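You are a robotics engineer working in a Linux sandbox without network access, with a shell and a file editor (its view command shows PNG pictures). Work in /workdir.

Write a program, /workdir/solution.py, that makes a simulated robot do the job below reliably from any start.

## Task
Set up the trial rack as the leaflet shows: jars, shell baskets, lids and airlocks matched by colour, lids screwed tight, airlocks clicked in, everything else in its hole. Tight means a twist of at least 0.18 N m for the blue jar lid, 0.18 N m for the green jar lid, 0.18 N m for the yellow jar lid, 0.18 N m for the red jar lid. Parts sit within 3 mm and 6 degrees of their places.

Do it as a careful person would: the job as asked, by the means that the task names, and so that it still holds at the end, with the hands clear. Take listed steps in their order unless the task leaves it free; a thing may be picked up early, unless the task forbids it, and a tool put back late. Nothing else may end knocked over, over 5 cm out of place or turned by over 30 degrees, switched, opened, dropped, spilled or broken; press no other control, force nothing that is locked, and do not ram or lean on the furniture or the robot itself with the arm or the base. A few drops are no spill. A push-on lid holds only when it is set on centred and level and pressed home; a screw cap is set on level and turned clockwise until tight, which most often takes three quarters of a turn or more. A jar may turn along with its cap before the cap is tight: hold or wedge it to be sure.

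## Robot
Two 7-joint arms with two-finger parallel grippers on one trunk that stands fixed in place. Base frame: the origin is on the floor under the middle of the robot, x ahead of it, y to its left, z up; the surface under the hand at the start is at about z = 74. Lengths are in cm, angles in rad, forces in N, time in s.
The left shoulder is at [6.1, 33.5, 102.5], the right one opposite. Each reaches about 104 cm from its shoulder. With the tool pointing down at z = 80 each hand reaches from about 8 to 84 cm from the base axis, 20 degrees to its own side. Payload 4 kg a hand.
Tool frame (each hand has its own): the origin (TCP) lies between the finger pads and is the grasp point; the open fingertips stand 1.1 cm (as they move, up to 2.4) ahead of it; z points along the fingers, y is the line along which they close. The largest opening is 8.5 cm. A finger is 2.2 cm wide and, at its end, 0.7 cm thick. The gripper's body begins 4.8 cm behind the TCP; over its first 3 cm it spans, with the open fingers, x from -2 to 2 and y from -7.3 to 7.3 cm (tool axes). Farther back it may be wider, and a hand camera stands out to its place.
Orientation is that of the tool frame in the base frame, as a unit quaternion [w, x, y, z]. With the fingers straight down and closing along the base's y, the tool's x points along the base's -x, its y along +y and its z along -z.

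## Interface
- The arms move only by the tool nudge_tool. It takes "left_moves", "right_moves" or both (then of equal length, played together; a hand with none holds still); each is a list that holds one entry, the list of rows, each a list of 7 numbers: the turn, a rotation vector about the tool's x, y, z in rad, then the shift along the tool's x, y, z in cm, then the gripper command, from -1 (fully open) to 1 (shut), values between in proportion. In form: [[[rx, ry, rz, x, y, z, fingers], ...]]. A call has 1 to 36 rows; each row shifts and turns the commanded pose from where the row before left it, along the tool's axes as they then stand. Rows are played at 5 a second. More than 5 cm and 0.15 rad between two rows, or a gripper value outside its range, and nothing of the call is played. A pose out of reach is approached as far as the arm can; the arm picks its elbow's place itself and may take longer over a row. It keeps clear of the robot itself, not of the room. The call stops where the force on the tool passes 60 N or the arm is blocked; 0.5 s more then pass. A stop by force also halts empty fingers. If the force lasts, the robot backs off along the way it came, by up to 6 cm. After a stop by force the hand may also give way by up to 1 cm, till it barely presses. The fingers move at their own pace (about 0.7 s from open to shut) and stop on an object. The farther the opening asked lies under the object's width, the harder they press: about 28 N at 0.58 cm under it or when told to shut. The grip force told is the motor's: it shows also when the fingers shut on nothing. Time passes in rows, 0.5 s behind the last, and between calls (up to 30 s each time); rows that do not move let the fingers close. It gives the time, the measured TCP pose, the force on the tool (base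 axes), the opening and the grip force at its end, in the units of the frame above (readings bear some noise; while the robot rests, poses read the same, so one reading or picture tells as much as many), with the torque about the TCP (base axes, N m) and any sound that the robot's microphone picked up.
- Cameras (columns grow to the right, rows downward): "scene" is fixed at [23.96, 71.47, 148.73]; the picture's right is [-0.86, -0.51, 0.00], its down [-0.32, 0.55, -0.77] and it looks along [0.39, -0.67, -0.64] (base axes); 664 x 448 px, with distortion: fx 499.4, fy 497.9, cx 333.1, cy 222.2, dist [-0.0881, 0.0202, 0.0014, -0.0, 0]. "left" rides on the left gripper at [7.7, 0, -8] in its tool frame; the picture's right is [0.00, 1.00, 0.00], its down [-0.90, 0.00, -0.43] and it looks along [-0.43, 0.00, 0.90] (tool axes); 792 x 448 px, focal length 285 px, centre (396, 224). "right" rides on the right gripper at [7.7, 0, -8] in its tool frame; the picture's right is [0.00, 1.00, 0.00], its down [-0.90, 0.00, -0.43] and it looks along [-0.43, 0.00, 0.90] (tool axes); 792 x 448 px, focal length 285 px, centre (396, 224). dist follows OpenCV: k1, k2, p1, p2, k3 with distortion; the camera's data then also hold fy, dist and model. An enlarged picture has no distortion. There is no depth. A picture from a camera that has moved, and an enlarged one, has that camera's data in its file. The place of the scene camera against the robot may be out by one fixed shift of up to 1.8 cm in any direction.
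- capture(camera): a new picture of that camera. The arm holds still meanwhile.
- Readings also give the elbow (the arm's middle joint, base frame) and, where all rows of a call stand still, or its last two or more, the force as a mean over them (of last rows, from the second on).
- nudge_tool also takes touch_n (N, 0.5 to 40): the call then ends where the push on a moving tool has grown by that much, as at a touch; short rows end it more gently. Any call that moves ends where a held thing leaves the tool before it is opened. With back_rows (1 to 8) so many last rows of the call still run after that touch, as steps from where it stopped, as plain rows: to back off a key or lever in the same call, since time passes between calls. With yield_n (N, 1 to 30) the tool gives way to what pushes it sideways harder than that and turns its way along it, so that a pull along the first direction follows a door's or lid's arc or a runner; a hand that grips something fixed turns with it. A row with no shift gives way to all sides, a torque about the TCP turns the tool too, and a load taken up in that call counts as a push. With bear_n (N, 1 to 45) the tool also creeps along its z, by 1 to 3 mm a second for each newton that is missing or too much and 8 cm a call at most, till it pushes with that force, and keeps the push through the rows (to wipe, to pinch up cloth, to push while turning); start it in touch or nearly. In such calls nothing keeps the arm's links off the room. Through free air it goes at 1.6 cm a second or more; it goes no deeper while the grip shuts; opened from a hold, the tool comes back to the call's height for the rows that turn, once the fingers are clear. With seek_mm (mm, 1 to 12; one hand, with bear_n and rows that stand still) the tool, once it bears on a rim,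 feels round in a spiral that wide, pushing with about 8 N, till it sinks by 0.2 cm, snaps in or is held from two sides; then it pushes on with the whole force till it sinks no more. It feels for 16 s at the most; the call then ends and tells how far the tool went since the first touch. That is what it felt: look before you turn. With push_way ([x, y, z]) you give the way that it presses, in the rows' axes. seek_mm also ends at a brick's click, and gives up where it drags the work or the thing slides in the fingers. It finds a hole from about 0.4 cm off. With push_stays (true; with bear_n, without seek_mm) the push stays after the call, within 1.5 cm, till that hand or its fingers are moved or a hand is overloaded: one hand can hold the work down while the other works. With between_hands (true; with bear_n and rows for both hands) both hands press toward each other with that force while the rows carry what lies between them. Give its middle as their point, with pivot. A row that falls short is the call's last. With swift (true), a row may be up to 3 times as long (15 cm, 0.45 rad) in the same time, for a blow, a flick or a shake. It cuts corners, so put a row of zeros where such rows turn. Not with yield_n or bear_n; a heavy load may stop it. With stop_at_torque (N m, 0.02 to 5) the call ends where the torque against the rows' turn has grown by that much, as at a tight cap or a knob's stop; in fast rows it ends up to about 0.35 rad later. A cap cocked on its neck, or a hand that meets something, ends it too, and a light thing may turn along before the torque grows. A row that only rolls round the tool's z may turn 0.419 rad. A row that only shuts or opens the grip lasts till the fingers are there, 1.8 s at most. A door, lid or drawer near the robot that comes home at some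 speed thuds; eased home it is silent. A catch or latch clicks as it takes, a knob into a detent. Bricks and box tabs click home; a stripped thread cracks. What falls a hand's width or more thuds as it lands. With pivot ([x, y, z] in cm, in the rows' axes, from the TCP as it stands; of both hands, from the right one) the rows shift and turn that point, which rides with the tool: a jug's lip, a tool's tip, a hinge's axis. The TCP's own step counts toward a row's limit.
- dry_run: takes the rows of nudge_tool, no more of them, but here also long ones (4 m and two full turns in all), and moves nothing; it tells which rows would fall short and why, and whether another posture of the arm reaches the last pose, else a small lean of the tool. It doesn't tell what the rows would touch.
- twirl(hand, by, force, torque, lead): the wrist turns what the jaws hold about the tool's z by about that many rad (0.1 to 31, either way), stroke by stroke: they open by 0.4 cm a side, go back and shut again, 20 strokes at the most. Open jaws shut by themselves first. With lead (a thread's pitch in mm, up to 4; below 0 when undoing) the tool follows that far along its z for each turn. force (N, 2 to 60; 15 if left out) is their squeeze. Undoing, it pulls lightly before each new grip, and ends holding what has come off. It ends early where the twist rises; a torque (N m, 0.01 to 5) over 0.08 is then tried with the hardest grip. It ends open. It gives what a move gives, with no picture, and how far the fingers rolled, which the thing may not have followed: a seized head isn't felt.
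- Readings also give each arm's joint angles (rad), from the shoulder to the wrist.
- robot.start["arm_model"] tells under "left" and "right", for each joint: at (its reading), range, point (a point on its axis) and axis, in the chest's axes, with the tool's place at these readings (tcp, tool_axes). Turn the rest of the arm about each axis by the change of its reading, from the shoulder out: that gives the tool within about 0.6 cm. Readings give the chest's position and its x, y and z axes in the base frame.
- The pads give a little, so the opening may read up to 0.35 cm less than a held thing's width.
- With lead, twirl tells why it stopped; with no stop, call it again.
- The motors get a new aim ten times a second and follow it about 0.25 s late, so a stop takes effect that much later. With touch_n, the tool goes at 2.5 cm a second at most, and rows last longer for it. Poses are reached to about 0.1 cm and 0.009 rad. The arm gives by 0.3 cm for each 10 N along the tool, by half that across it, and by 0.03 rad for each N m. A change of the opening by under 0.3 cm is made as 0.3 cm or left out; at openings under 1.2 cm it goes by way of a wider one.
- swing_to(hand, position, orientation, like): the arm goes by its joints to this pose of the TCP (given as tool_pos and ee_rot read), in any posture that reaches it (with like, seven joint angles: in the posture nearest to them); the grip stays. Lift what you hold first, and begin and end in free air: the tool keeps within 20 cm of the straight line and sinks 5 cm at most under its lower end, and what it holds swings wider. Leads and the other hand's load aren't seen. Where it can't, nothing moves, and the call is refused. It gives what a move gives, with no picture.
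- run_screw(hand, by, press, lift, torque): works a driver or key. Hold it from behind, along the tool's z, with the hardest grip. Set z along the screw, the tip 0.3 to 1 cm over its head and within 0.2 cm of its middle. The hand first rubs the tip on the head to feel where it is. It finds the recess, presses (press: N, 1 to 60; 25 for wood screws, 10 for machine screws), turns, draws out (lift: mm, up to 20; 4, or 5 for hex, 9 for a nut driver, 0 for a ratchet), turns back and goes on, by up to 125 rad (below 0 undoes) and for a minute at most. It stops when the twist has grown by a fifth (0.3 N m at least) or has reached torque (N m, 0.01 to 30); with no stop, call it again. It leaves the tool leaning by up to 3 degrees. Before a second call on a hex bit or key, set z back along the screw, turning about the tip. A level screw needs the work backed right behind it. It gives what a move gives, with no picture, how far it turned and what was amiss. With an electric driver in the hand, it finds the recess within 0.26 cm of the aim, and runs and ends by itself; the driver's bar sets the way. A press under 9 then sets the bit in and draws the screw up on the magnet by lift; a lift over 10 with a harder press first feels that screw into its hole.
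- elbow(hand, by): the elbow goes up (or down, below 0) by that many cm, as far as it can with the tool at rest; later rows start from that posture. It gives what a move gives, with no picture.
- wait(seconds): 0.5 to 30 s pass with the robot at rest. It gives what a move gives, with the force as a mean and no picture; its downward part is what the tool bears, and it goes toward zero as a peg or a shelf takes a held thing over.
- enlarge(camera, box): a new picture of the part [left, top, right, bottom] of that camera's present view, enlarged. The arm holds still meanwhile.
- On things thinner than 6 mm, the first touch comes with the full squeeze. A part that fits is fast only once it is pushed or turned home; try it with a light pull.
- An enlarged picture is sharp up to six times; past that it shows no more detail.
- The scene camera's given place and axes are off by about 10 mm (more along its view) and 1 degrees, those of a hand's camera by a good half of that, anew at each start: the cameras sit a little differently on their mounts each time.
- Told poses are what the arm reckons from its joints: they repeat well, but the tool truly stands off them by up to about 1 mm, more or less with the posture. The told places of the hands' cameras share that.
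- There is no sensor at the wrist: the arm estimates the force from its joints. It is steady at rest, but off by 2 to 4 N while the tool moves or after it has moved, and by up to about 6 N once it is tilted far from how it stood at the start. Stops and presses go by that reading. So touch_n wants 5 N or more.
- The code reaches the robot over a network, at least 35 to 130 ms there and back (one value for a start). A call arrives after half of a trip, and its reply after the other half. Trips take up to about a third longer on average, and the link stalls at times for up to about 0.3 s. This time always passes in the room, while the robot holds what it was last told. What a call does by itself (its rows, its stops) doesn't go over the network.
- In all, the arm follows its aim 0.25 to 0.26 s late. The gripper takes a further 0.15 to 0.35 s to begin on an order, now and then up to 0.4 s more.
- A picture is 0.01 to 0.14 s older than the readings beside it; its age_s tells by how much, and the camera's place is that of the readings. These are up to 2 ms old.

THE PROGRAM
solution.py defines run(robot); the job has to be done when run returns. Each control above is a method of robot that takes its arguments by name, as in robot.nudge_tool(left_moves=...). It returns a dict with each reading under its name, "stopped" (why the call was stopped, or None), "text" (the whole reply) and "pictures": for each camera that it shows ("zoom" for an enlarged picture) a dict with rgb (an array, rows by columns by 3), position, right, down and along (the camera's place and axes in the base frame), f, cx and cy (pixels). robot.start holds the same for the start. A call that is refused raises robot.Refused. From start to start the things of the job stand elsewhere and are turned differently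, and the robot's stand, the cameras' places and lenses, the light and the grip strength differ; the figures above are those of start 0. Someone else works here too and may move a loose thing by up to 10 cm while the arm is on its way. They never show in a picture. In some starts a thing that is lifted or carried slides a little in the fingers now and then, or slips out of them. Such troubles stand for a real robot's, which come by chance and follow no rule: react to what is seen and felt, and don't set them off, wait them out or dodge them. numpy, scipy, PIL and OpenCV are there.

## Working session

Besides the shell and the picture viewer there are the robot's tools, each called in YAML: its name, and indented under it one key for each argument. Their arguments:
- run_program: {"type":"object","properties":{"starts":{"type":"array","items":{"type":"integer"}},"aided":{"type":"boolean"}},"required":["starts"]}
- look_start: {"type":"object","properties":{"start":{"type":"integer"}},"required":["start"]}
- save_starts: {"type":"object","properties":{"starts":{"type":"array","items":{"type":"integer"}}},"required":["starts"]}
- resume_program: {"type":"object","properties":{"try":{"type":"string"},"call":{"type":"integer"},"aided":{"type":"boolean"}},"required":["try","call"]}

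Start 0 reads:
time_s: 0.0
left_tool_pos: [53.72, 8.12, 99.86]
left_ee_rot: [-0.001, -0.002, 1.0, 0.0]
left_ft_force: [0.0, 0.0, 0.0]
left_torque: [0.0, 0.0, 0.0]
left_opening: 8.51
left_grasp_force: 0.1
left_joint angles: [0.213, 0.639, -0.513, 1.192, 0.302, 1.386, 2.443]
left_elbow: [30.4, 28.4, 136.4]
right_tool_pos: [43.31, -32.87, 107.67]
right_ee_rot: [0.001, 0.001, 1.0, 0.0]
right_ft_force: [0.0, 0.0, 0.0]
right_torque: [0.0, 0.0, 0.0]
right_opening: 8.51
right_grasp_force: 0.0
right_joint angles: [2.107, -0.616, 1.438, 1.621, 0.611, 1.606, 2.466]
right_elbow: [19.1, -52.88, 137.21]
chest position: [0.01, 0.0, 102.48]
chest axes: [[1.0, 0.0004, 0.0], [-0.0004, 1.0, 0.0], [0.0, 0.0, 1.0]]
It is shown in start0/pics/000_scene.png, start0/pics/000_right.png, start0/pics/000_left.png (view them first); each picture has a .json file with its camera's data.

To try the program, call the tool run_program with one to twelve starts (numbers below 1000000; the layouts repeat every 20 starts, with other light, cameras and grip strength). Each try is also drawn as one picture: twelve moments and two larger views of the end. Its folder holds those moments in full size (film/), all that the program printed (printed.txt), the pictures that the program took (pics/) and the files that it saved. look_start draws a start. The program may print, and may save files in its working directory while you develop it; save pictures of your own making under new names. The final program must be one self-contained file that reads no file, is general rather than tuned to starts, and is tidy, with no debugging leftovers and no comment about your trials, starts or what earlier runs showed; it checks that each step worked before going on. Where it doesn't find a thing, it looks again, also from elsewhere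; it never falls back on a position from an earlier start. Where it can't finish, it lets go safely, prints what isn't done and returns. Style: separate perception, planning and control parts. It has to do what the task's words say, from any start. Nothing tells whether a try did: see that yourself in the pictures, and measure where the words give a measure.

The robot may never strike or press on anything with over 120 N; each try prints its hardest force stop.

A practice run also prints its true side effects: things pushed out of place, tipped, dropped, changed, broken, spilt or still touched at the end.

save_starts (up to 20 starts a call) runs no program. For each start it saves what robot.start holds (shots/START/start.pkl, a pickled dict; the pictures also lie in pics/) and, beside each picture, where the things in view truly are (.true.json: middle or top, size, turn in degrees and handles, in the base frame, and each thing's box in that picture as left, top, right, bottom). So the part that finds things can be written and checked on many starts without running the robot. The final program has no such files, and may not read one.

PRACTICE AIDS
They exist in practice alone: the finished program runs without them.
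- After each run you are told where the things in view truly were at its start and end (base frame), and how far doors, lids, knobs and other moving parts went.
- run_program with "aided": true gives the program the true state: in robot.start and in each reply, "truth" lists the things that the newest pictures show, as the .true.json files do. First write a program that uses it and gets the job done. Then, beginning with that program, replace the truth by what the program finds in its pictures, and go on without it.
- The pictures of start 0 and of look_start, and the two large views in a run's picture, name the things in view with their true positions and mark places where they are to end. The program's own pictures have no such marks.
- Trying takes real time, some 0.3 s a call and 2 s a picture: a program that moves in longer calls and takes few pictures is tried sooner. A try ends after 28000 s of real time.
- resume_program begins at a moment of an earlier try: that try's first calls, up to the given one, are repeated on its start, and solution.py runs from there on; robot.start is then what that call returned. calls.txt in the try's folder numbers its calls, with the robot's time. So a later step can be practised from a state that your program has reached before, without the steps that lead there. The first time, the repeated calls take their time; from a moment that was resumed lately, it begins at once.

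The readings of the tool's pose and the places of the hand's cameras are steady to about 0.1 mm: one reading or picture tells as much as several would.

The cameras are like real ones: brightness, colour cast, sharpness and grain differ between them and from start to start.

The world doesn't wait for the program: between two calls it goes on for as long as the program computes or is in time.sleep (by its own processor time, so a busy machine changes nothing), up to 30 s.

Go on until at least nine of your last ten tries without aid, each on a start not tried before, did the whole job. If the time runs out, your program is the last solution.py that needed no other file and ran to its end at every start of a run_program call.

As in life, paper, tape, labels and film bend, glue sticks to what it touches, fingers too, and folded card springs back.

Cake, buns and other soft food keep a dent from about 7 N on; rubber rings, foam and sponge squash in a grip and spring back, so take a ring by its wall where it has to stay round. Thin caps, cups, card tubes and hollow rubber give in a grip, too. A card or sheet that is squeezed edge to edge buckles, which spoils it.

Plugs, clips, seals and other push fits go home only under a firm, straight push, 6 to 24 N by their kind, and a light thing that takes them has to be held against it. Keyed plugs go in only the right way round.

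```bash
cd /workdir && ls -laR . | head -50 && cat start0/pics/*.json; nproc; free -g; python3 -c "import cv2, numpy, scipy; print(cv2.__version__, numpy.__version__, scipy.__version__)"
```

```text
.:
total 16
drwxr-xr-x  4 agent agent 4096 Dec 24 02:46 .
drwxr-xr-x 22 root  root  4096 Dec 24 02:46 ..
drwxr-xr-x  2 agent agent 4096 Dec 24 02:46 pics
drwxr-xr-x  3 agent agent 4096 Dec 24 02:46 start0

./pics:
total 8
drwxr-xr-x 2 agent agent 4096 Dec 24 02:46 .
drwxr-xr-x 4 agent agent 4096 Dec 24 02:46 ..

./start0:
total 12
drwxr-xr-x 3 agent agent 4096 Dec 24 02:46 .
drwxr-xr-x 4 agent agent 4096 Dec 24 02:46 ..
drwxr-xr-x 2 agent agent 4096 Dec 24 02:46 pics

./start0/pics:
total 1540
drwxr-xr-x 2 agent agent   4096 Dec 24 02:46 .
drwxr-xr-x 3 agent agent   4096 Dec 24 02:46 ..
-rw-r--r-- 1 agent agent    192 Jan  1  1970 000_left.json
-rw-r--r-- 1 agent agent 520959 Jan  1  1970 000_left.png
-rw-r--r-- 1 agent agent    195 Jan  1  1970 000_right.json
-rw-r--r-- 1 agent agent 595824 Jan  1  1970 000_right.png
-rw-r--r-- 1 agent agent    271 Jan  1  1970 000_scene.json
-rw-r--r-- 1 agent agent 430311 Jan  1  1970 000_scene.png
{"position": [45.98, 8.09, 107.9], "right": [-0.0036, 1.0, -0.0013], "down": [0.9035, 0.0038, 0.4286], "along": [0.4286, 0.0004, -0.9036], "f": 285.4, "cx": 396.0, "cy": 224.0, "age_s": 0.017}{"position": [35.61, -32.82, 115.73], "right": [0.0011, 1.0, -0.0017], "down": [0.9027, -0.0003, 0.4303], "along": [0.4303, -0.0021, -0.9027], "f": 285.4, "cx": 396.0, "cy": 224.0, "age_s": 0.04}{"position": [23.96, 71.47, 148.73], "right": [-0.8631, -0.505, 0.0], "down": [-0.3217, 0.5498, -0.7709], "along": [0.3892, -0.6654, -0.637], "f": 499.4, "cx": 333.1, "cy": 222.2, "fy": 497.9, "dist": [-0.0881, 0.0202, 0.0014, -0.0, 0], "model": "radial", "age_s":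 0.054}2
               total        used        free      shared  buff/cache   available
Mem:               3           0           3           0           0           3
Swap:              0           0           0
4.12.0 2.3.5 1.16.1
```

View /workdir/start0/pics/000_scene.png

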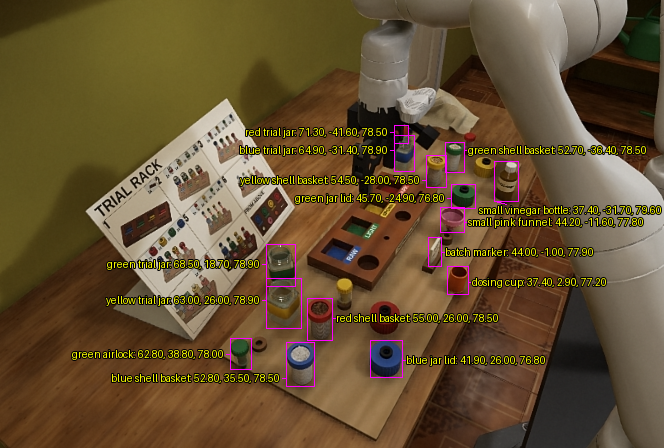

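View /workdir/start0/pics/000_right.png

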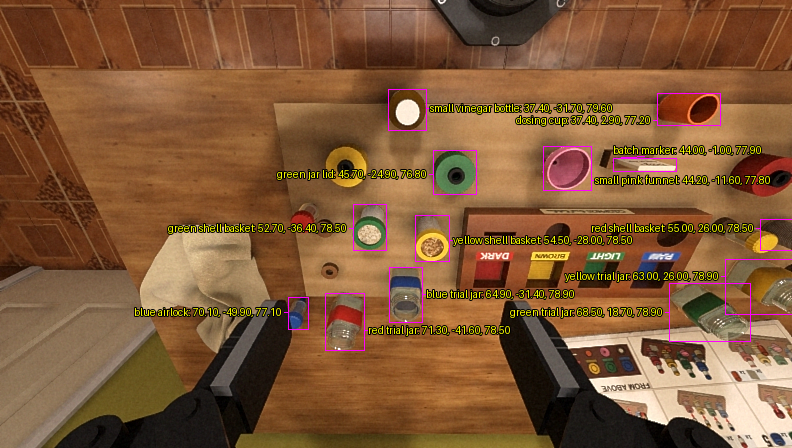

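View /workdir/start0/pics/000_left.png

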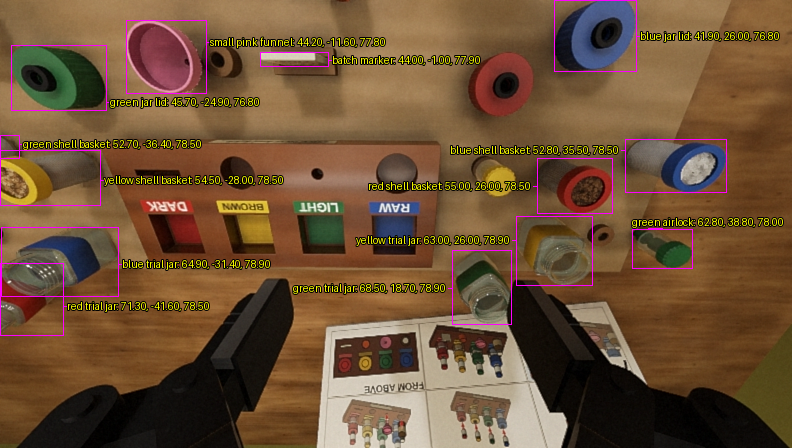

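save_starts:
  starts: [0,1,2,3,4,5,6,7,8,9,10,11,12,13,14,15,16,17,18,19]

```text
shots/0: start.pkl, pics/000_scene.true.json, pics/000_right.true.json, pics/000_left.true.json
shots/1: start.pkl, pics/000_scene.true.json, pics/000_right.true.json, pics/000_left.true.json
shots/2: start.pkl, pics/000_scene.true.json, pics/000_right.true.json, pics/000_left.true.json
shots/3: start.pkl, pics/000_scene.true.json, pics/000_right.true.json, pics/000_left.true.json
shots/4: start.pkl, pics/000_scene.true.json, pics/000_right.true.json, pics/000_left.true.json
shots/5: start.pkl, pics/000_scene.true.json, pics/000_right.true.json, pics/000_left.true.json
shots/6: start.pkl, pics/000_scene.true.json, pics/000_right.true.json, pics/000_left.true.json
shots/7: start.pkl, pics/000_scene.true.json, pics/000_right.true.json, pics/000_left.true.json
shots/8: start.pkl, pics/000_scene.true.json, pics/000_right.true.json, pics/000_left.true.json
shots/9: start.pkl, pics/000_scene.true.json, pics/000_right.true.json, pics/000_left.true.json
shots/10: start.pkl, pics/000_scene.true.json, pics/000_right.true.json, pics/000_left.true.json
shots/11: start.pkl, pics/000_scene.true.json, pics/000_right.true.json, pics/000_left.true.json
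shots/12: start.pkl, pics/000_scene.true.json, pics/000_right.true.json, pics/000_left.true.json
shots/13: start.pkl, pics/000_scene.true.json, pics/000_right.true.json, pics/000_left.true.json
shots/14: start.pkl, pics/000_scene.true.json, pics/000_right.true.json, pics/000_left.true.json
shots/15: start.pkl, pics/000_scene.true.json, pics/000_right.true.json, pics/000_left.true.json
shots/16: start.pkl, pics/000_scene.true.json, pics/000_right.true.json, pics/000_left.true.json
shots/17: start.pkl, pics/000_scene.true.json, pics/000_right.true.json, pics/000_left.true.json
shots/18: start.pkl, pics/000_scene.true.json, pics/000_right.true.json, pics/000_left.true.json
shots/19: start.pkl, pics/000_scene.true.json, pics/000_right.true.json, pics/000_left.true.json
```

```bash
cd /workdir && ls -R shots/0 && for f in shots/0/pics/*.true.json; do echo $f; cat $f; echo; done; python3 -c "
import pickle
s=pickle.load(open('shots/0/start.pkl','rb'))
for k,v in s.items():
    if k=='pictures':
        for c,p in v.items(): print(c,{a:(b.shape if a=='rgb' else b) for a,b in p.items()})
    else: print(k,repr(v))
"
```

```text
shots/0:
pics
start.pkl

shots/0/pics:
000_left.json
000_left.png
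000_left.true.json
000_right.json
000_right.png
000_right.true.json
000_scene.json
000_scene.png
000_scene.true.json
shots/0/pics/000_left.true.json
{"time_s": 0.0, "things": [{"name": "blue trial jar", "centre": [64.9, -31.4, 78.9], "size": [5.0, 5.0, 8.0], "yaw": -2.0, "tilt": 0, "foot_top_z": [74.9, 82.9], "box": [1, 227, 118, 296]}, {"name": "blue shell basket", "centre": [52.8, 35.5, 78.5], "size": [4.4, 4.4, 7.2], "yaw": -124.0, "tilt": 0, "foot_top_z": [74.9, 82.1], "box": [625, 139, 726, 192]}, {"name": "green trial jar", "centre": [68.5, 18.7, 78.9], "size": [5.0, 5.0, 8.0], "yaw": 135.0, "tilt": 0, "foot_top_z": [74.9, 82.9], "box": [452, 250, 511, 324]}, {"name": "green shell basket", "centre": [52.7, -36.4, 78.5], "size": [4.4, 4.4, 7.2], "yaw": 172.0, "tilt": 0, "foot_top_z": [74.9, 82.1], "box": [0, 135, 19, 158]}, {"name": "yellow trial jar", "centre": [63.0, 26.0, 78.9], "size": [5.0, 5.0, 8.0], "yaw": -90.0, "tilt": 0, "foot_top_z": [74.9, 82.9], "box": [516, 216, 592, 285]}, {"name": "yellow shell basket", "centre": [54.5, -28.0, 78.5], "size": [4.4, 4.4, 7.2], "yaw": -90.0, "tilt": 0, "foot_top_z": [74.9, 82.1], "box": [0, 150, 100, 205]}, {"name": "red trial jar", "centre": [71.3, -41.6, 78.5], "size": [5.0, 5.0, 8.0], "yaw": -31.0, "tilt": 13, "foot_top_z": [73.8, 83.1], "box": [0, 263, 63, 335]}, {"name": "red shell basket", "centre": [55.0, 26.0, 78.5], "size": [4.4, 4.4, 7.2], "yaw": -90.0, "tilt": 0, "foot_top_z": [74.9, 82.1], "box": [537, 158, 612, 213]}, {"name": "small vinegar bottle", "centre": [37.4, -31.7, 79.6], "size": [4.2, 4.2, 9.5], "yaw": 88.0, "tilt": 0, "foot_top_z": [74.9, 84.4]}, {"name": "small pink funnel", "centre": [44.2, -11.6, 77.8], "size": [5.2, 5.2, 5.8], "yaw": -45.0, "tilt": 0, "foot_top_z": [74.9, 80.7], "box": [126,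 20, 206, 93]}, {"name": "dosing cup", "centre": [37.4, 2.9, 77.2], "size": [3.4, 3.4, 4.6], "yaw": 126.0, "tilt": 0, "foot_top_z": [74.9, 79.5]}, {"name": "batch marker", "centre": [44.0, -1.0, 77.9], "size": [4.5, 0.6, 6.0], "yaw": -90.0, "tilt": 0, "foot_top_z": [74.9, 80.9], "box": [260, 52, 328, 66]}, {"name": "blue jar lid", "centre": [41.9, 26.0, 76.8], "size": [5.4, 5.4, 3.8], "yaw": 57.0, "tilt": 0, "foot_top_z": [74.9, 78.7], "box": [554, 0, 636, 71]}, {"name": "blue airlock", "centre": [70.1, -49.9, 77.1], "size": [3.0, 3.0, 6.2], "yaw": 175.0, "tilt": 0, "foot_top_z": [74.0, 80.2]}, {"name": "green jar lid", "centre": [45.7, -24.9, 76.8], "size": [5.4, 5.4, 3.8], "yaw": -173.0, "tilt": 0, "foot_top_z": [74.9, 78.7], "box": [11, 45, 106, 110]}, {"name": "green airlock", "centre": [62.8, 38.8, 78.0], "size": [3.0, 3.0, 6.2], "yaw": -149.0, "tilt": 0, "foot_top_z": [74.9, 81.1], "box": [632, 229, 692, 268]}]}
shots/0/pics/000_right.true.json
{"time_s": 0.0, "things": [{"name": "blue trial jar", "centre": [64.9, -31.4, 78.9], "size": [5.0, 5.0, 8.0], "yaw": -2.0, "tilt": 0, "foot_top_z": [74.9, 82.9], "box": [389, 267, 422, 322]}, {"name": "blue shell basket", "centre": [52.8, 35.5, 78.5], "size": [4.4, 4.4, 7.2], "yaw": -124.0, "tilt": 0, "foot_top_z": [74.9, 82.1]}, {"name": "green trial jar", "centre": [68.5, 18.7, 78.9], "size": [5.0, 5.0, 8.0], "yaw": 135.0, "tilt": 0, "foot_top_z": [74.9, 82.9], "box": [669, 283, 750, 341]}, {"name": "green shell basket", "centre": [52.7, -36.4, 78.5], "size": [4.4, 4.4, 7.2], "yaw": 172.0, "tilt": 0, "foot_top_z": [74.9, 82.1], "box": [353, 204, 386, 250]}, {"name": "yellow trial jar", "centre": [63.0, 26.0, 78.9], "size": [5.0, 5.0, 8.0], "yaw": -90.0, "tilt": 0, "foot_top_z": [74.9, 82.9], "box": [725, 259, 792, 314]}, {"name":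 "yellow shell basket", "centre": [54.5, -28.0, 78.5], "size": [4.4, 4.4, 7.2], "yaw": -90.0, "tilt": 0, "foot_top_z": [74.9, 82.1], "box": [415, 215, 449, 261]}, {"name": "red trial jar", "centre": [71.3, -41.6, 78.5], "size": [5.0, 5.0, 8.0], "yaw": -31.0, "tilt": 13, "foot_top_z": [73.8, 83.1], "box": [325, 293, 364, 350]}, {"name": "red shell basket", "centre": [55.0, 26.0, 78.5], "size": [4.4, 4.4, 7.2], "yaw": -90.0, "tilt": 0, "foot_top_z": [74.9, 82.1], "box": [760, 219, 792, 250]}, {"name": "small vinegar bottle", "centre": [37.4, -31.7, 79.6], "size": [4.2, 4.2, 9.5], "yaw": 88.0, "tilt": 0, "foot_top_z": [74.9, 84.4], "box": [388, 89, 426, 130]}, {"name": "small pink funnel", "centre": [44.2, -11.6, 77.8], "size": [5.2, 5.2, 5.8], "yaw": -45.0, "tilt": 0, "foot_top_z": [74.9, 80.7], "box": [543, 146, 591, 190]}, {"name": "dosing cup", "centre": [37.4, 2.9, 77.2], "size": [3.4, 3.4, 4.6], "yaw": 126.0, "tilt": 0, "foot_top_z": [74.9, 79.5], "box": [657, 93, 720, 125]}, {"name": "batch marker", "centre": [44.0, -1.0, 77.9], "size": [4.5, 0.6, 6.0], "yaw": -90.0, "tilt": 0, "foot_top_z": [74.9, 80.9], "box": [613, 158, 676, 171]}, {"name": "blue jar lid", "centre": [41.9, 26.0, 76.8], "size": [5.4, 5.4, 3.8], "yaw": 57.0, "tilt": 0, "foot_top_z": [74.9, 78.7]}, {"name": "blue airlock", "centre": [70.1, -49.9, 77.1], "size": [3.0, 3.0, 6.2], "yaw": 175.0, "tilt": 0, "foot_top_z": [74.0, 80.2], "box": [288, 297, 308, 329]}, {"name": "green jar lid", "centre": [45.7, -24.9, 76.8], "size": [5.4, 5.4, 3.8], "yaw": -173.0, "tilt": 0, "foot_top_z": [74.9, 78.7], "box": [433, 150, 476, 194]}, {"name": "green airlock", "centre": [62.8, 38.8, 78.0], "size": [3.0, 3.0, 6.2], "yaw": -149.0, "tilt": 0, "foot_top_z": [74.9, 81.1]}]}
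shots/0/pics/000_scene.true.json
{"time_s": 0.0, "things": [{"name": "blue trial jar", "centre": [64.9, -31.4, 78.9], "size": [5.0, 5.0, 8.0], "yaw": -2.0, "tilt": 0, "foot_top_z": [74.9, 82.9], "box": [394, 135, 414, 171]}, {"name": "blue shell basket", "centre": [52.8, 35.5, 78.5], "size": [4.4, 4.4, 7.2], "yaw": -124.0, "tilt": 0, "foot_top_z": [74.9, 82.1], "box": [286, 342, 314, 386]}, {"name": "green trial jar", "centre": [68.5, 18.7, 78.9], "size": [5.0, 5.0, 8.0], "yaw": 135.0, "tilt": 0, "foot_top_z": [74.9, 82.9], "box": [266, 244, 295, 286]}, {"name": "green shell basket", "centre": [52.7, -36.4, 78.5], "size": [4.4, 4.4, 7.2], "yaw": 172.0, "tilt": 0, "foot_top_z": [74.9, 82.1], "box": [445, 142, 464, 172]}, {"name": "yellow trial jar", "centre": [63.0, 26.0, 78.9], "size": [5.0, 5.0, 8.0], "yaw": -90.0, "tilt": 0, "foot_top_z": [74.9, 82.9], "box": [266, 278, 301, 328]}, {"name": "yellow shell basket", "centre": [54.5, -28.0, 78.5], "size": [4.4, 4.4, 7.2], "yaw": -90.0, "tilt": 0, "foot_top_z": [74.9, 82.1], "box": [426, 155, 446, 187]}, {"name": "red trial jar", "centre": [71.3, -41.6, 78.5], "size": [5.0, 5.0, 8.0], "yaw": -31.0, "tilt": 13, "foot_top_z": [73.8, 83.1], "box": [394, 125, 408, 143]}, {"name": "red shell basket", "centre": [55.0, 26.0, 78.5], "size": [4.4, 4.4, 7.2], "yaw": -90.0, "tilt": 0, "foot_top_z": [74.9, 82.1], "box": [307, 298, 332, 340]}, {"name": "small vinegar bottle", "centre": [37.4, -31.7, 79.6], "size": [4.2, 4.2, 9.5], "yaw": 88.0, "tilt": 0, "foot_top_z": [74.9, 84.4], "box": [494, 161, 518, 201]}, {"name": "small pink funnel", "centre": [44.2, -11.6, 77.8], "size": [5.2, 5.2, 5.8], "yaw": -45.0, "tilt": 0, "foot_top_z": [74.9, 80.7], "box": [440, 207, 464, 232]}, {"name": "dosing cup", "centre": [37.4, 2.9, 77.2], "size":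 [3.4, 3.4, 4.6], "yaw": 126.0, "tilt": 0, "foot_top_z": [74.9, 79.5], "box": [447, 266, 468, 294]}, {"name": "batch marker", "centre": [44.0, -1.0, 77.9], "size": [4.5, 0.6, 6.0], "yaw": -90.0, "tilt": 0, "foot_top_z": [74.9, 80.9], "box": [428, 237, 441, 266]}, {"name": "blue jar lid", "centre": [41.9, 26.0, 76.8], "size": [5.4, 5.4, 3.8], "yaw": 57.0, "tilt": 0, "foot_top_z": [74.9, 78.7], "box": [370, 340, 402, 377]}, {"name": "blue airlock", "centre": [70.1, -49.9, 77.1], "size": [3.0, 3.0, 6.2], "yaw": 175.0, "tilt": 0, "foot_top_z": [74.0, 80.2]}, {"name": "green jar lid", "centre": [45.7, -24.9, 76.8], "size": [5.4, 5.4, 3.8], "yaw": -173.0, "tilt": 0, "foot_top_z": [74.9, 78.7], "box": [451, 184, 475, 208]}, {"name": "green airlock", "centre": [62.8, 38.8, 78.0], "size": [3.0, 3.0, 6.2], "yaw": -149.0, "tilt": 0, "foot_top_z": [74.9, 81.1], "box": [230, 338, 251, 369]}]}
stopped None
text 'time_s: 0.0\nleft_tool_pos: [53.72, 8.12, 99.86]\nleft_ee_rot: [-0.001, -0.002, 1.0, 0.0]\nleft_ft_force: [0.0, 0.0, 0.0]\nleft_torque: [0.0, 0.0, 0.0]\nleft_opening: 8.51\nleft_grasp_force: 0.1\nleft_joint angles: [0.213, 0.639, -0.513, 1.192, 0.302, 1.386, 2.443]\nleft_elbow: [30.4, 28.4, 136.4]\nright_tool_pos: [43.31, -32.87, 107.67]\nright_ee_rot: [0.001, 0.001, 1.0, 0.0]\nright_ft_force: [0.0, 0.0, 0.0]\nright_torque: [0.0, 0.0, 0.0]\nright_opening: 8.51\nright_grasp_force: 0.0\nright_joint angles: [2.107, -0.616, 1.438, 1.621, 0.611, 1.606, 2.466]\nright_elbow: [19.1, -52.88, 137.21]\nchest position: [0.01, 0.0, 102.48]\nchest axes: [[1.0, 0.0004, 0.0], [-0.0004, 1.0, 0.0], [0.0, 0.0, 1.0]]'
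time_s 0.0
left_tool_pos [53.72, 8.12, 99.86]
left_ee_rot [-0.001, -0.002, 1.0, 0.0]
left_ft_force [0.0, 0.0, 0.0]
left_torque [0.0, 0.0, 0.0]
left_opening 8.51
left_grasp_force 0.1
left_joint angles [0.213, 0.639, -0.513, 1.192, 0.302, 1.386, 2.443]
left_elbow [30.4, 28.4, 136.4]
right_tool_pos [43.31, -32.87, 107.67]
right_ee_rot [0.001, 0.001, 1.0, 0.0]
right_ft_force [0.0, 0.0, 0.0]
right_torque [0.0, 0.0, 0.0]
right_opening 8.51
right_grasp_force 0.0
right_joint angles [2.107, -0.616, 1.438, 1.621, 0.611, 1.606, 2.466]
right_elbow [19.1, -52.88, 137.21]
chest position [0.01, 0.0, 102.48]
chest axes [[1.0, 0.0004, 0.0], [-0.0004, 1.0, 0.0], [0.0, 0.0, 1.0]]
scene {'position': array([ 23.96,  71.47, 148.73]), 'right': array([-0.8631, -0.505 ,  0.    ]), 'down': array([-0.3217,  0.5498, -0.7709]), 'along': array([ 0.3892, -0.6654, -0.637 ]), 'f': 499.4, 'cx': 333.1, 'cy': 222.2, 'fy': 497.9, 'dist': array([-0.0881,  0.0202,  0.0014, -0.    ,  0.    ]), 'model': 'radial', 'age_s': 0.054, 'rgb': (448, 664, 3)}
right {'position': array([ 35.61, -32.82, 115.73]), 'right': array([ 0.0011,  1.    , -0.0017]), 'down': array([ 9.027e-01, -3.000e-04,  4.303e-01]), 'along': array([ 0.4303, -0.0021, -0.9027]), 'f': 285.4, 'cx': 396.0, 'cy': 224.0, 'age_s': 0.04, 'rgb': (448, 792, 3)}
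left {'position': array([ 45.98,   8.09, 107.9 ]), 'right': array([-0.0036,  1.    , -0.0013]), 'down': array([0.9035, 0.0038, 0.4286]), 'along': array([ 4.286e-01,  4.000e-04, -9.036e-01]), 'f': 285.4, 'cx': 396.0, 'cy': 224.0, 'age_s': 0.017, 'rgb': (448, 792, 3)}
arm_model {'left': {'at': [0.21206, 0.63879, -0.5133, 1.19154, 0.30229, 1.38544, 2.44329], 'range': [[-3.05433, 3.05433], [-2.19911, 2.19911], [-3.05433, 3.05433], [0.03491, 2.53073], [-3.05433, 3.05433], [-2.04204, 2.04204], [-3.05433, 3.05433]], 'point': [[6.0, 33.0, -12.84], [6.11, 33.53, 0.0], [18.51, 31.51, 16.89], [30.41, 28.38, 33.96], [45.78, 14.77, 30.29], [53.77, 8.1, 28.33], [53.74, 8.09, 11.58]], 'axis': [[0.0, 0.0, -1.0], [0.2105, 0.9776, 0.0], [0.5829, -0.1255, 0.8028], [0.5688, 0.7686, -0.2928], [0.7549, -0.6292, -0.1852], [0.6402, 0.7682, -0.0003], [-0.0009, 0.0004, -1.0]], 'slides': [False, False, False, False, False, False, False], 'tcp': [53.73, 8.09, -2.62], 'tool_axes': [[-1.0, -0.0036, 0.0009], [-0.0036, 1.0, 0.0004], [-0.0009, 0.0004, -1.0]]}, 'right': {'at': [2.10714, -0.61628, 1.43833, 1.62176, 0.61139, 1.60483, 2.46632], 'range': [[-3.05433, 3.05433], [-2.19911, 2.19911], [-3.05433, 3.05433], [0.03491, 2.53073], [-3.05433, 3.05433], [-2.04204, 2.04204], [-3.05433, 3.05433]], 'point': [[6.0, -33.0, -12.84], [6.46, -32.73, 0.0], [13.22, -42.85, 17.17], [19.1, -52.91, 34.7], [35.04, -39.51, 35.79], [43.3, -32.88, 36.15], [43.31, -32.88, 19.41]], 'axis': [[0.0, 0.0, 1.0], [-0.8596, -0.511, 0.0], [-0.2954, 0.4969, -0.816], [-0.5268, 0.6278, 0.573], [-0.7809, -0.6237, -0.0346], [-0.6241, 0.7814, -0.0008], [-0.0009, 0.0003, 1.0]], 'slides': [False, False, False, False, False, False, False], 'tcp': [43.32, -32.88, 5.2], 'tool_axes': [[-1.0, 0.0014, -0.0009], [0.0014, 1.0, -0.0003], [0.0009,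 -0.0003, -1.0]]}}
```

```bash
cd /workdir && cat > solution.py <<'EOF'
import numpy as np
def run(robot):
    r = robot.enlarge(camera="scene", box=[80, 90, 300, 345])
    print(r['text']); print({k:(v if k!='rgb' else v.shape) for k,v in r['pictures']['zoom'].items()})
    robot.enlarge(camera="scene", box=[85, 140, 195, 250])
    robot.enlarge(camera="scene", box=[170, 95, 280, 205])
    robot.enlarge(camera="scene", box=[125, 225, 235, 335])
    robot.enlarge(camera="scene", box=[190, 175, 300, 285])
    robot.enlarge(camera="scene", box=[215, 230, 415, 400])
    robot.enlarge(camera="scene", box=[380, 120, 530, 300])
    robot.enlarge(camera="left", box=[320, 310, 520, 448])
    r=robot.enlarge(camera="left", box=[110, 120, 460, 280])
    print(r['text']); print({k:(v if k!='rgb' else v.shape) for k,v in r['pictures']['zoom'].items()})
    r=robot.enlarge(camera="left", box=[440, 120, 740, 330])
    r=robot.enlarge(camera="left", box=[110, 0, 350, 110])
    r=robot.capture(camera="left")
    print(r.keys(), r['text'])
    print([m for m in dir(robot) if not m.startswith('_')])
EOF
python3 - <<'EOF'
import json,glob
for s in range(20):
    d={}
    for c in ['scene','left','right']:
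        for t in json.load(open(f'/workdir/shots/{s}/pics/000_{c}.true.json'))['things']:
            d[t['name']]=t
    print('start',s,len(d))
    for n in sorted(d):
        t=d[n]; print('   ',n.ljust(24),t['centre'],t['size'],t['yaw'],t['tilt'],t['foot_top_z'],{k:v for k,v in t.items() if k not in ('name','centre','size','yaw','tilt','foot_top_z','box')} or '')
    if s>=3: break
EOF
```

```text
start 0 16
    batch marker             [44.0, -1.0, 77.9] [4.5, 0.6, 6.0] -90.0 0 [74.9, 80.9] 
    blue airlock             [70.1, -49.9, 77.1] [3.0, 3.0, 6.2] 175.0 0 [74.0, 80.2] 
    blue jar lid             [41.9, 26.0, 76.8] [5.4, 5.4, 3.8] 57.0 0 [74.9, 78.7] 
    blue shell basket        [52.8, 35.5, 78.5] [4.4, 4.4, 7.2] -124.0 0 [74.9, 82.1] 
    blue trial jar           [64.9, -31.4, 78.9] [5.0, 5.0, 8.0] -2.0 0 [74.9, 82.9] 
    dosing cup               [37.4, 2.9, 77.2] [3.4, 3.4, 4.6] 126.0 0 [74.9, 79.5] 
    green airlock            [62.8, 38.8, 78.0] [3.0, 3.0, 6.2] -149.0 0 [74.9, 81.1] 
    green jar lid            [45.7, -24.9, 76.8] [5.4, 5.4, 3.8] -173.0 0 [74.9, 78.7] 
    green shell basket       [52.7, -36.4, 78.5] [4.4, 4.4, 7.2] 172.0 0 [74.9, 82.1] 
    green trial jar          [68.5, 18.7, 78.9] [5.0, 5.0, 8.0] 135.0 0 [74.9, 82.9] 
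    red shell basket         [55.0, 26.0, 78.5] [4.4, 4.4, 7.2] -90.0 0 [74.9, 82.1] 
    red trial jar            [71.3, -41.6, 78.5] [5.0, 5.0, 8.0] -31.0 13 [73.8, 83.1] 
    small pink funnel        [44.2, -11.6, 77.8] [5.2, 5.2, 5.8] -45.0 0 [74.9, 80.7] 
    small vinegar bottle     [37.4, -31.7, 79.6] [4.2, 4.2, 9.5] 88.0 0 [74.9, 84.4] 
    yellow shell basket      [54.5, -28.0, 78.5] [4.4, 4.4, 7.2] -90.0 0 [74.9, 82.1] 
    yellow trial jar         [63.0, 26.0, 78.9] [5.0, 5.0, 8.0] -90.0 0 [74.9, 82.9] 
start 1 16
    batch marker             [44.0, 4.0, 77.9] [4.5, 0.6, 6.0] -90.0 0 [74.9, 80.9] 
    blue airlock             [63.0, -39.0, 78.0] [3.0, 3.0, 6.2] -90.0 0 [74.9, 81.1] 
    blue jar lid             [43.7, 29.2, 76.8] [5.4, 5.4, 3.8] 156.0 0 [74.9, 78.7] 
    blue shell basket        [57.1, 43.5, 78.5] [4.4, 4.4, 7.2] 39.0 0 [74.9, 82.1] 
    blue trial jar           [65.3, -22.6, 78.9] [5.0, 5.0, 8.0] 83.0 0 [74.9, 82.9] 
    dosing cup               [37.8, 10.5, 77.2] [3.4, 3.4, 4.6] -122.0 0 [74.9, 79.5] 
    green airlock            [63.0, 39.0, 78.0] [3.0, 3.0, 6.2] -90.0 0 [74.9, 81.1] 
    green jar lid            [41.8, -15.0, 76.8] [5.4, 5.4, 3.8] -5.0 0 [74.9, 78.7] 
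    green shell basket       [55.0, -31.0, 78.5] [4.4, 4.4, 7.2] -90.0 0 [74.9, 82.1] 
    green trial jar          [65.9, 22.5, 78.9] [5.0, 5.0, 8.0] -152.0 0 [74.9, 82.9] 
    red shell basket         [55.9, 35.9, 78.5] [4.4, 4.4, 7.2] -119.0 0 [74.9, 82.1] 
    red trial jar            [63.0, -31.0, 78.9] [5.0, 5.0, 8.0] -90.0 0 [74.9, 82.9] 
    small pink funnel        [38.6, 1.5, 77.8] [5.2, 5.2, 5.8] -159.0 0 [74.9, 80.7] 
    small vinegar bottle     [51.6, -41.6, 79.6] [4.2, 4.2, 9.5] -28.0 0 [74.9, 84.4] 
    yellow shell basket      [54.5, -23.0, 78.5] [4.4, 4.4, 7.2] -90.0 0 [74.9, 82.1] 
    yellow trial jar         [73.2, 32.0, 78.2] [5.0, 5.0, 8.0] 89.0 53 [73.8, 82.6] 
start 2 16
    batch marker             [44.0, -1.0, 77.9] [4.5, 0.6, 6.0] -90.0 0 [74.9, 80.9] 
    blue airlock             [67.3, -47.0, 78.0] [3.0, 3.0, 6.2] -161.0 0 [74.9, 81.1] 
    blue jar lid             [35.6, 26.9, 76.5] [5.4, 5.4, 3.8] -56.0 15 [73.7, 79.3] 
    blue shell basket        [53.1, 42.8, 76.0] [4.4, 4.4, 7.2] 13.0 85 [73.1, 78.8] 
    blue trial jar           [63.0, -28.0, 78.9] [5.0, 5.0, 8.0] -90.0 0 [74.9, 82.9] 
    dosing cup               [45.9, 7.1, 77.2] [3.4, 3.4, 4.6] -86.0 0 [74.9, 79.5] 
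    green airlock            [60.7, 38.1, 78.0] [3.0, 3.0, 6.2] -11.0 0 [74.9, 81.1] 
    green jar lid            [43.6, -23.2, 76.8] [5.4, 5.4, 3.8] -157.0 0 [74.9, 78.7] 
    green shell basket       [57.9, -41.5, 78.5] [4.4, 4.4, 7.2] 88.0 0 [74.9, 82.1] 
    green trial jar          [63.0, 18.0, 78.9] [5.0, 5.0, 8.0] -90.0 0 [74.9, 82.9] 
    red shell basket         [54.7, 28.3, 78.5] [4.4, 4.4, 7.2] -120.0 0 [74.9, 82.1] 
    red trial jar            [68.3, -37.6, 78.9] [5.0, 5.0, 8.0] -149.0 0 [74.9, 82.9] 
    small pink funnel        [38.0, -10.9, 77.8] [5.2, 5.2, 5.8] 68.0 0 [74.9, 80.7] 
    small vinegar bottle     [37.2, -40.5, 79.6] [4.2, 4.2, 9.5] 28.0 0 [74.9, 84.4] 
    yellow shell basket      [54.5, -28.0, 78.5] [4.4, 4.4, 7.2] -90.0 0 [74.9, 82.1] 
    yellow trial jar         [64.8, 28.5, 78.9] [5.0, 5.0, 8.0] 135.0 0 [74.9, 82.9] 
start 3 16
    batch marker             [44.0, 4.0, 77.9] [4.5, 0.6, 6.0] -90.0 0 [74.9, 80.9] 
    blue airlock             [76.3, -42.9, 75.4] [3.0, 3.0, 6.2] -87.0 88 [73.3, 77.6] 
    blue jar lid             [45.4, 26.8, 76.8] [5.4, 5.4, 3.8] -178.0 0 [74.9, 78.7] 
    blue shell basket        [53.3, 43.1, 78.5] [4.4, 4.4, 7.2] 43.0 0 [74.9, 82.1] 
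    blue trial jar           [63.0, -23.0, 78.9] [5.0, 5.0, 8.0] -90.0 0 [74.9, 82.9] 
    dosing cup               [48.3, -1.2, 77.2] [3.4, 3.4, 4.6] 81.0 0 [74.9, 79.5] 
    green airlock            [70.1, 39.3, 77.1] [3.0, 3.0, 6.2] 85.0 0 [74.0, 80.2] 
    green jar lid            [38.0, -27.9, 76.8] [5.4, 5.4, 3.8] 106.0 0 [74.9, 78.7] 
    green shell basket       [55.0, -31.0, 78.5] [4.4, 4.4, 7.2] -90.0 0 [74.9, 82.1] 
    green trial jar          [63.0, 23.0, 78.9] [5.0, 5.0, 8.0] -90.0 0 [74.9, 82.9] 
    red shell basket         [55.0, 31.0, 78.5] [4.4, 4.4, 7.2] -90.0 0 [74.9, 82.1] 
    red trial jar            [67.4, -32.8, 78.9] [5.0, 5.0, 8.0] -156.0 0 [74.9, 82.9] 
    small pink funnel        [37.2, 9.1, 77.8] [5.2, 5.2, 5.8] -9.0 0 [74.9, 80.7] 
    small vinegar bottle     [40.1, -8.9, 79.6] [4.2, 4.2, 9.5] -8.0 0 [74.9, 84.4] 
    yellow shell basket      [53.4, -22.0, 78.5] [4.4, 4.4, 7.2] 138.0 0 [74.9, 82.1] 
    yellow trial jar         [66.5, 30.4, 78.9] [5.0, 5.0, 8.0] 55.0 0 [74.9, 82.9] 
```

run_program:
  starts: [0]

```text
start 0: the program ran to its end; ended at 1 s after 12 calls; force stops 0; side effects: none; picture: runs/002_start0/film.png
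truly, at the start (base frame, cm): blue trial jar middle [64.9, -31.4, 78.9], turned -2.0 degrees; blue shell basket middle [52.8, 35.5, 78.5], turned -124.0 degrees; green trial jar middle [68.5, 18.7, 78.9], turned 135.0 degrees; green shell basket middle [52.7, -36.4, 78.5], turned 172.0 degrees; yellow trial jar middle [63.0, 26.0, 78.9], turned -90.0 degrees; yellow shell basket middle [54.5, -28.0, 78.5], turned -90.0 degrees; red trial jar middle [71.3, -41.6, 78.5], turned -31.0 degrees; red shell basket middle [55.0, 26.0, 78.5], turned -90.0 degrees; small vinegar bottle middle [37.4, -31.7, 79.6], turned 88.0 degrees; small pink funnel middle [44.2, -11.6, 77.8], turned -45.0 degrees; dosing cup middle [37.4, 2.9, 77.2], turned 126.0 degrees; batch marker middle [44.0, -1.0, 77.9], turned -90.0 degrees; blue jar lid middle [41.9, 26.0, 76.8], turned 57.0 degrees; blue airlock middle [70.1, -49.9, 77.1], turned 175.0 degrees; green jar lid middle [45.7, -24.9, 76.8], turned -173.0 degrees; green airlock middle [62.8, 38.8, 78.0], turned -149.0 degrees
truly, at the end (base frame, cm): blue trial jar middle [64.9, -31.4, 78.9], turned -2.0 degrees; blue shell basket middle [52.8, 35.5, 78.5], turned -124.0 degrees; green trial jar middle [68.5, 18.7, 78.9], turned 135.0 degrees; green shell basket middle [52.7, -36.4, 78.5], turned 172.0 degrees; yellow trial jar middle [63.0, 26.0, 78.9], turned -90.0 degrees; yellow shell basket middle [54.5, -28.0, 78.5], turned -90.0 degrees; red trial jar middle [71.3, -41.6, 78.5], turned -31.0 degrees; red shell basket middle [55.0, 26.0, 78.5], turned -90.0 degrees; small vinegar bottle middle [37.4, -31.7, 79.6], turned 88.0 degrees; small pink funnel middle [44.2, -11.6, 77.8], turned -45.0 degrees; dosing cup middle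 [37.4, 2.9, 77.2], turned 126.0 degrees; batch marker middle [44.0, -1.0, 77.9], turned -90.0 degrees; blue jar lid middle [41.9, 26.0, 76.8], turned 57.0 degrees; blue airlock middle [70.1, -49.9, 77.1], turned 175.0 degrees; green jar lid middle [45.7, -24.9, 76.8], turned -173.0 degrees; green airlock middle [62.8, 38.8, 78.0], turned -149.0 degrees
1.70 times; it has an f, cx and cy of its own
{'position': array([ 23.96,  71.47, 148.73]), 'right': array([-0.8631, -0.505 ,  0.    ]), 'down': array([-0.3217,  0.5498, -0.7709]), 'along': array([ 0.3892, -0.6654, -0.637 ]), 'f': 848.4, 'cx': 581.5, 'cy': 232.2, 'age_s': 0.058, 'rgb': (447, 664, 3)}
2.26 times; it has an f, cx and cy of its own
{'position': array([ 45.98,   8.07, 107.9 ]), 'right': array([-0.0032,  1.    , -0.0013]), 'down': array([0.9035, 0.0035, 0.4286]), 'along': array([ 4.286e-01,  2.000e-04, -9.036e-01]), 'f': 645.7, 'cx': 647.2, 'cy': 278.3, 'age_s': 0.026, 'rgb': (448, 792, 3)}
dict_keys(['stopped', 'text', 'taken', 'pictures']) taken
['Refused', 'start']
```

```bash
cd /workdir && ls -R runs/002_start0 && cat runs/002_start0/calls.txt
```

```text
runs/002_start0:
calls.txt
film
film.png
pics
printed.txt
solution.py

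runs/002_start0/film:
00_0s.png
01_0s.png
02_0s.png
03_0s.png
04_0s.png
05_0s.png
06_1s.png
07_1s.png
08_1s.png
09_1s.png
10_1s.png
11_1s.png

runs/002_start0/pics:
000_left.json
000_left.png
000_right.json
000_right.png
000_scene.json
000_scene.png
001_zoom.json
001_zoom.png
002_zoom.json
002_zoom.png
003_zoom.json
003_zoom.png
004_zoom.json
004_zoom.png
005_zoom.json
005_zoom.png
006_zoom.json
006_zoom.png
007_zoom.json
007_zoom.png
008_zoom.json
008_zoom.png
009_zoom.json
009_zoom.png
010_zoom.json
010_zoom.png
011_zoom.json
011_zoom.png
012_left.json
012_left.png
1 0.1 s enlarge
2 0.2 s enlarge
3 0.3 s enlarge
4 0.4 s enlarge
5 0.5 s enlarge
6 0.6 s enlarge
7 0.7 s enlarge
8 0.8 s enlarge
9 0.9 s enlarge
10 1.0 s enlarge
11 1.1 s enlarge
12 1.2 s capture
```

View /workdir/runs/002_start0/film.png

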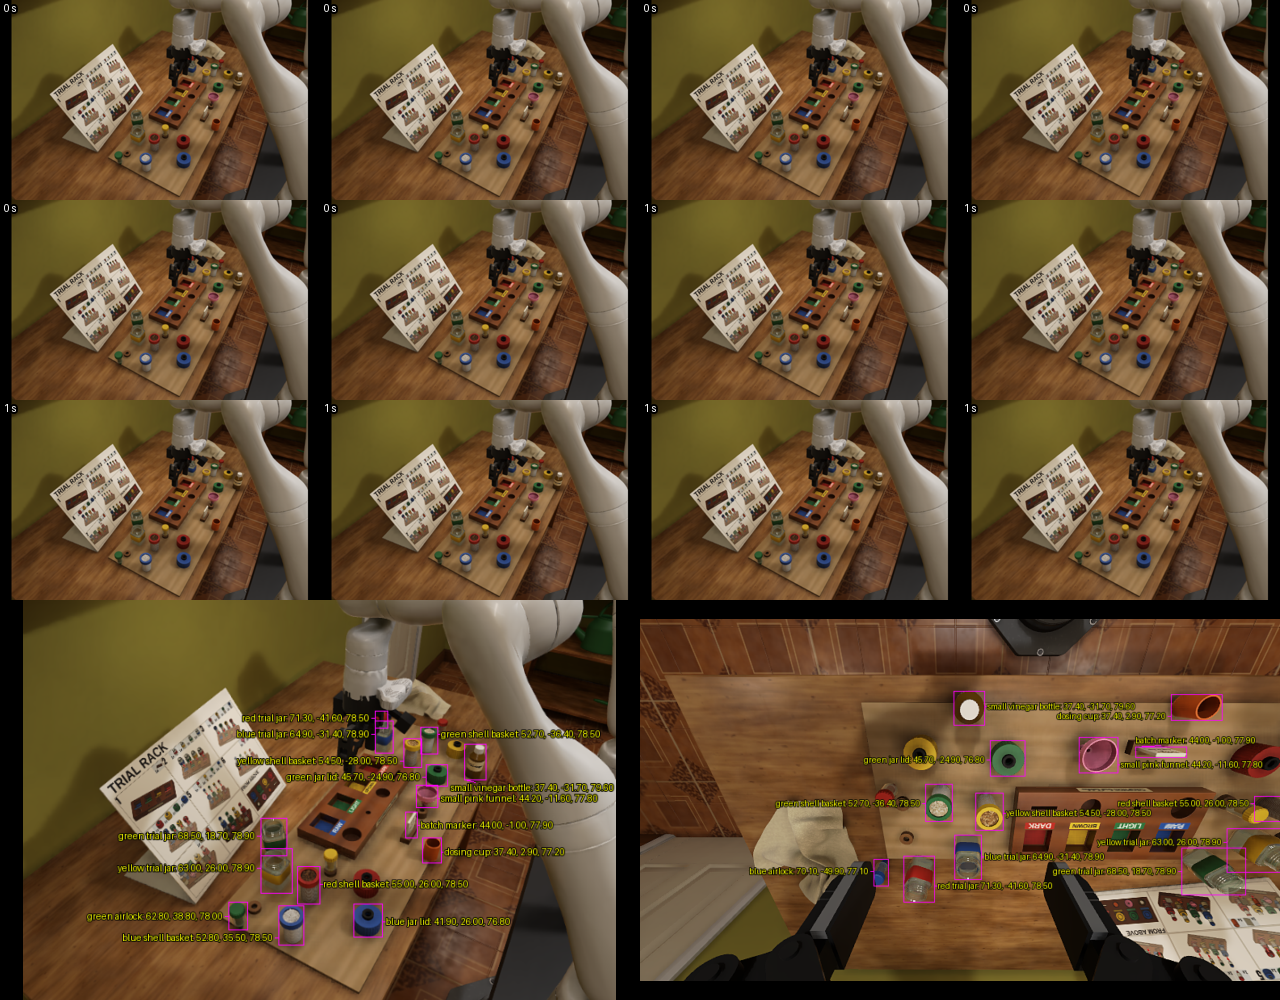

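View /workdir/runs/002_start0/pics/001_zoom.png

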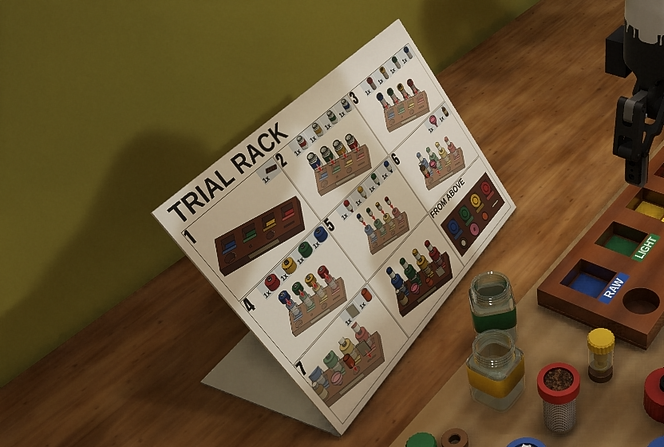

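```bash
cd /workdir/runs/002_start0/pics && python3 -c "
import cv2,numpy as np
im=[cv2.imread(f'{i:03d}_zoom.png') for i in range(2,8)]
print([i.shape for i in im])
im=[cv2.resize(i,(664,448)) for i in im]
cv2.imwrite('/tmp/a.png',np.vstack([np.hstack(im[:2]),np.hstack(im[2:4])]))
cv2.imwrite('/tmp/b.png',np.hstack(im[4:6]))
im=[cv2.resize(cv2.imread(f'{i:03d}_zoom.png'),(792,448)) for i in range(8,12)]
cv2.imwrite('/tmp/c.png',np.vstack([np.hstack(im[:2]),np.hstack(im[2:4])]))
"
```

```text
[(447, 664, 3), (447, 664, 3), (447, 664, 3), (447, 664, 3), (447, 664, 3), (447, 664, 3)]
```

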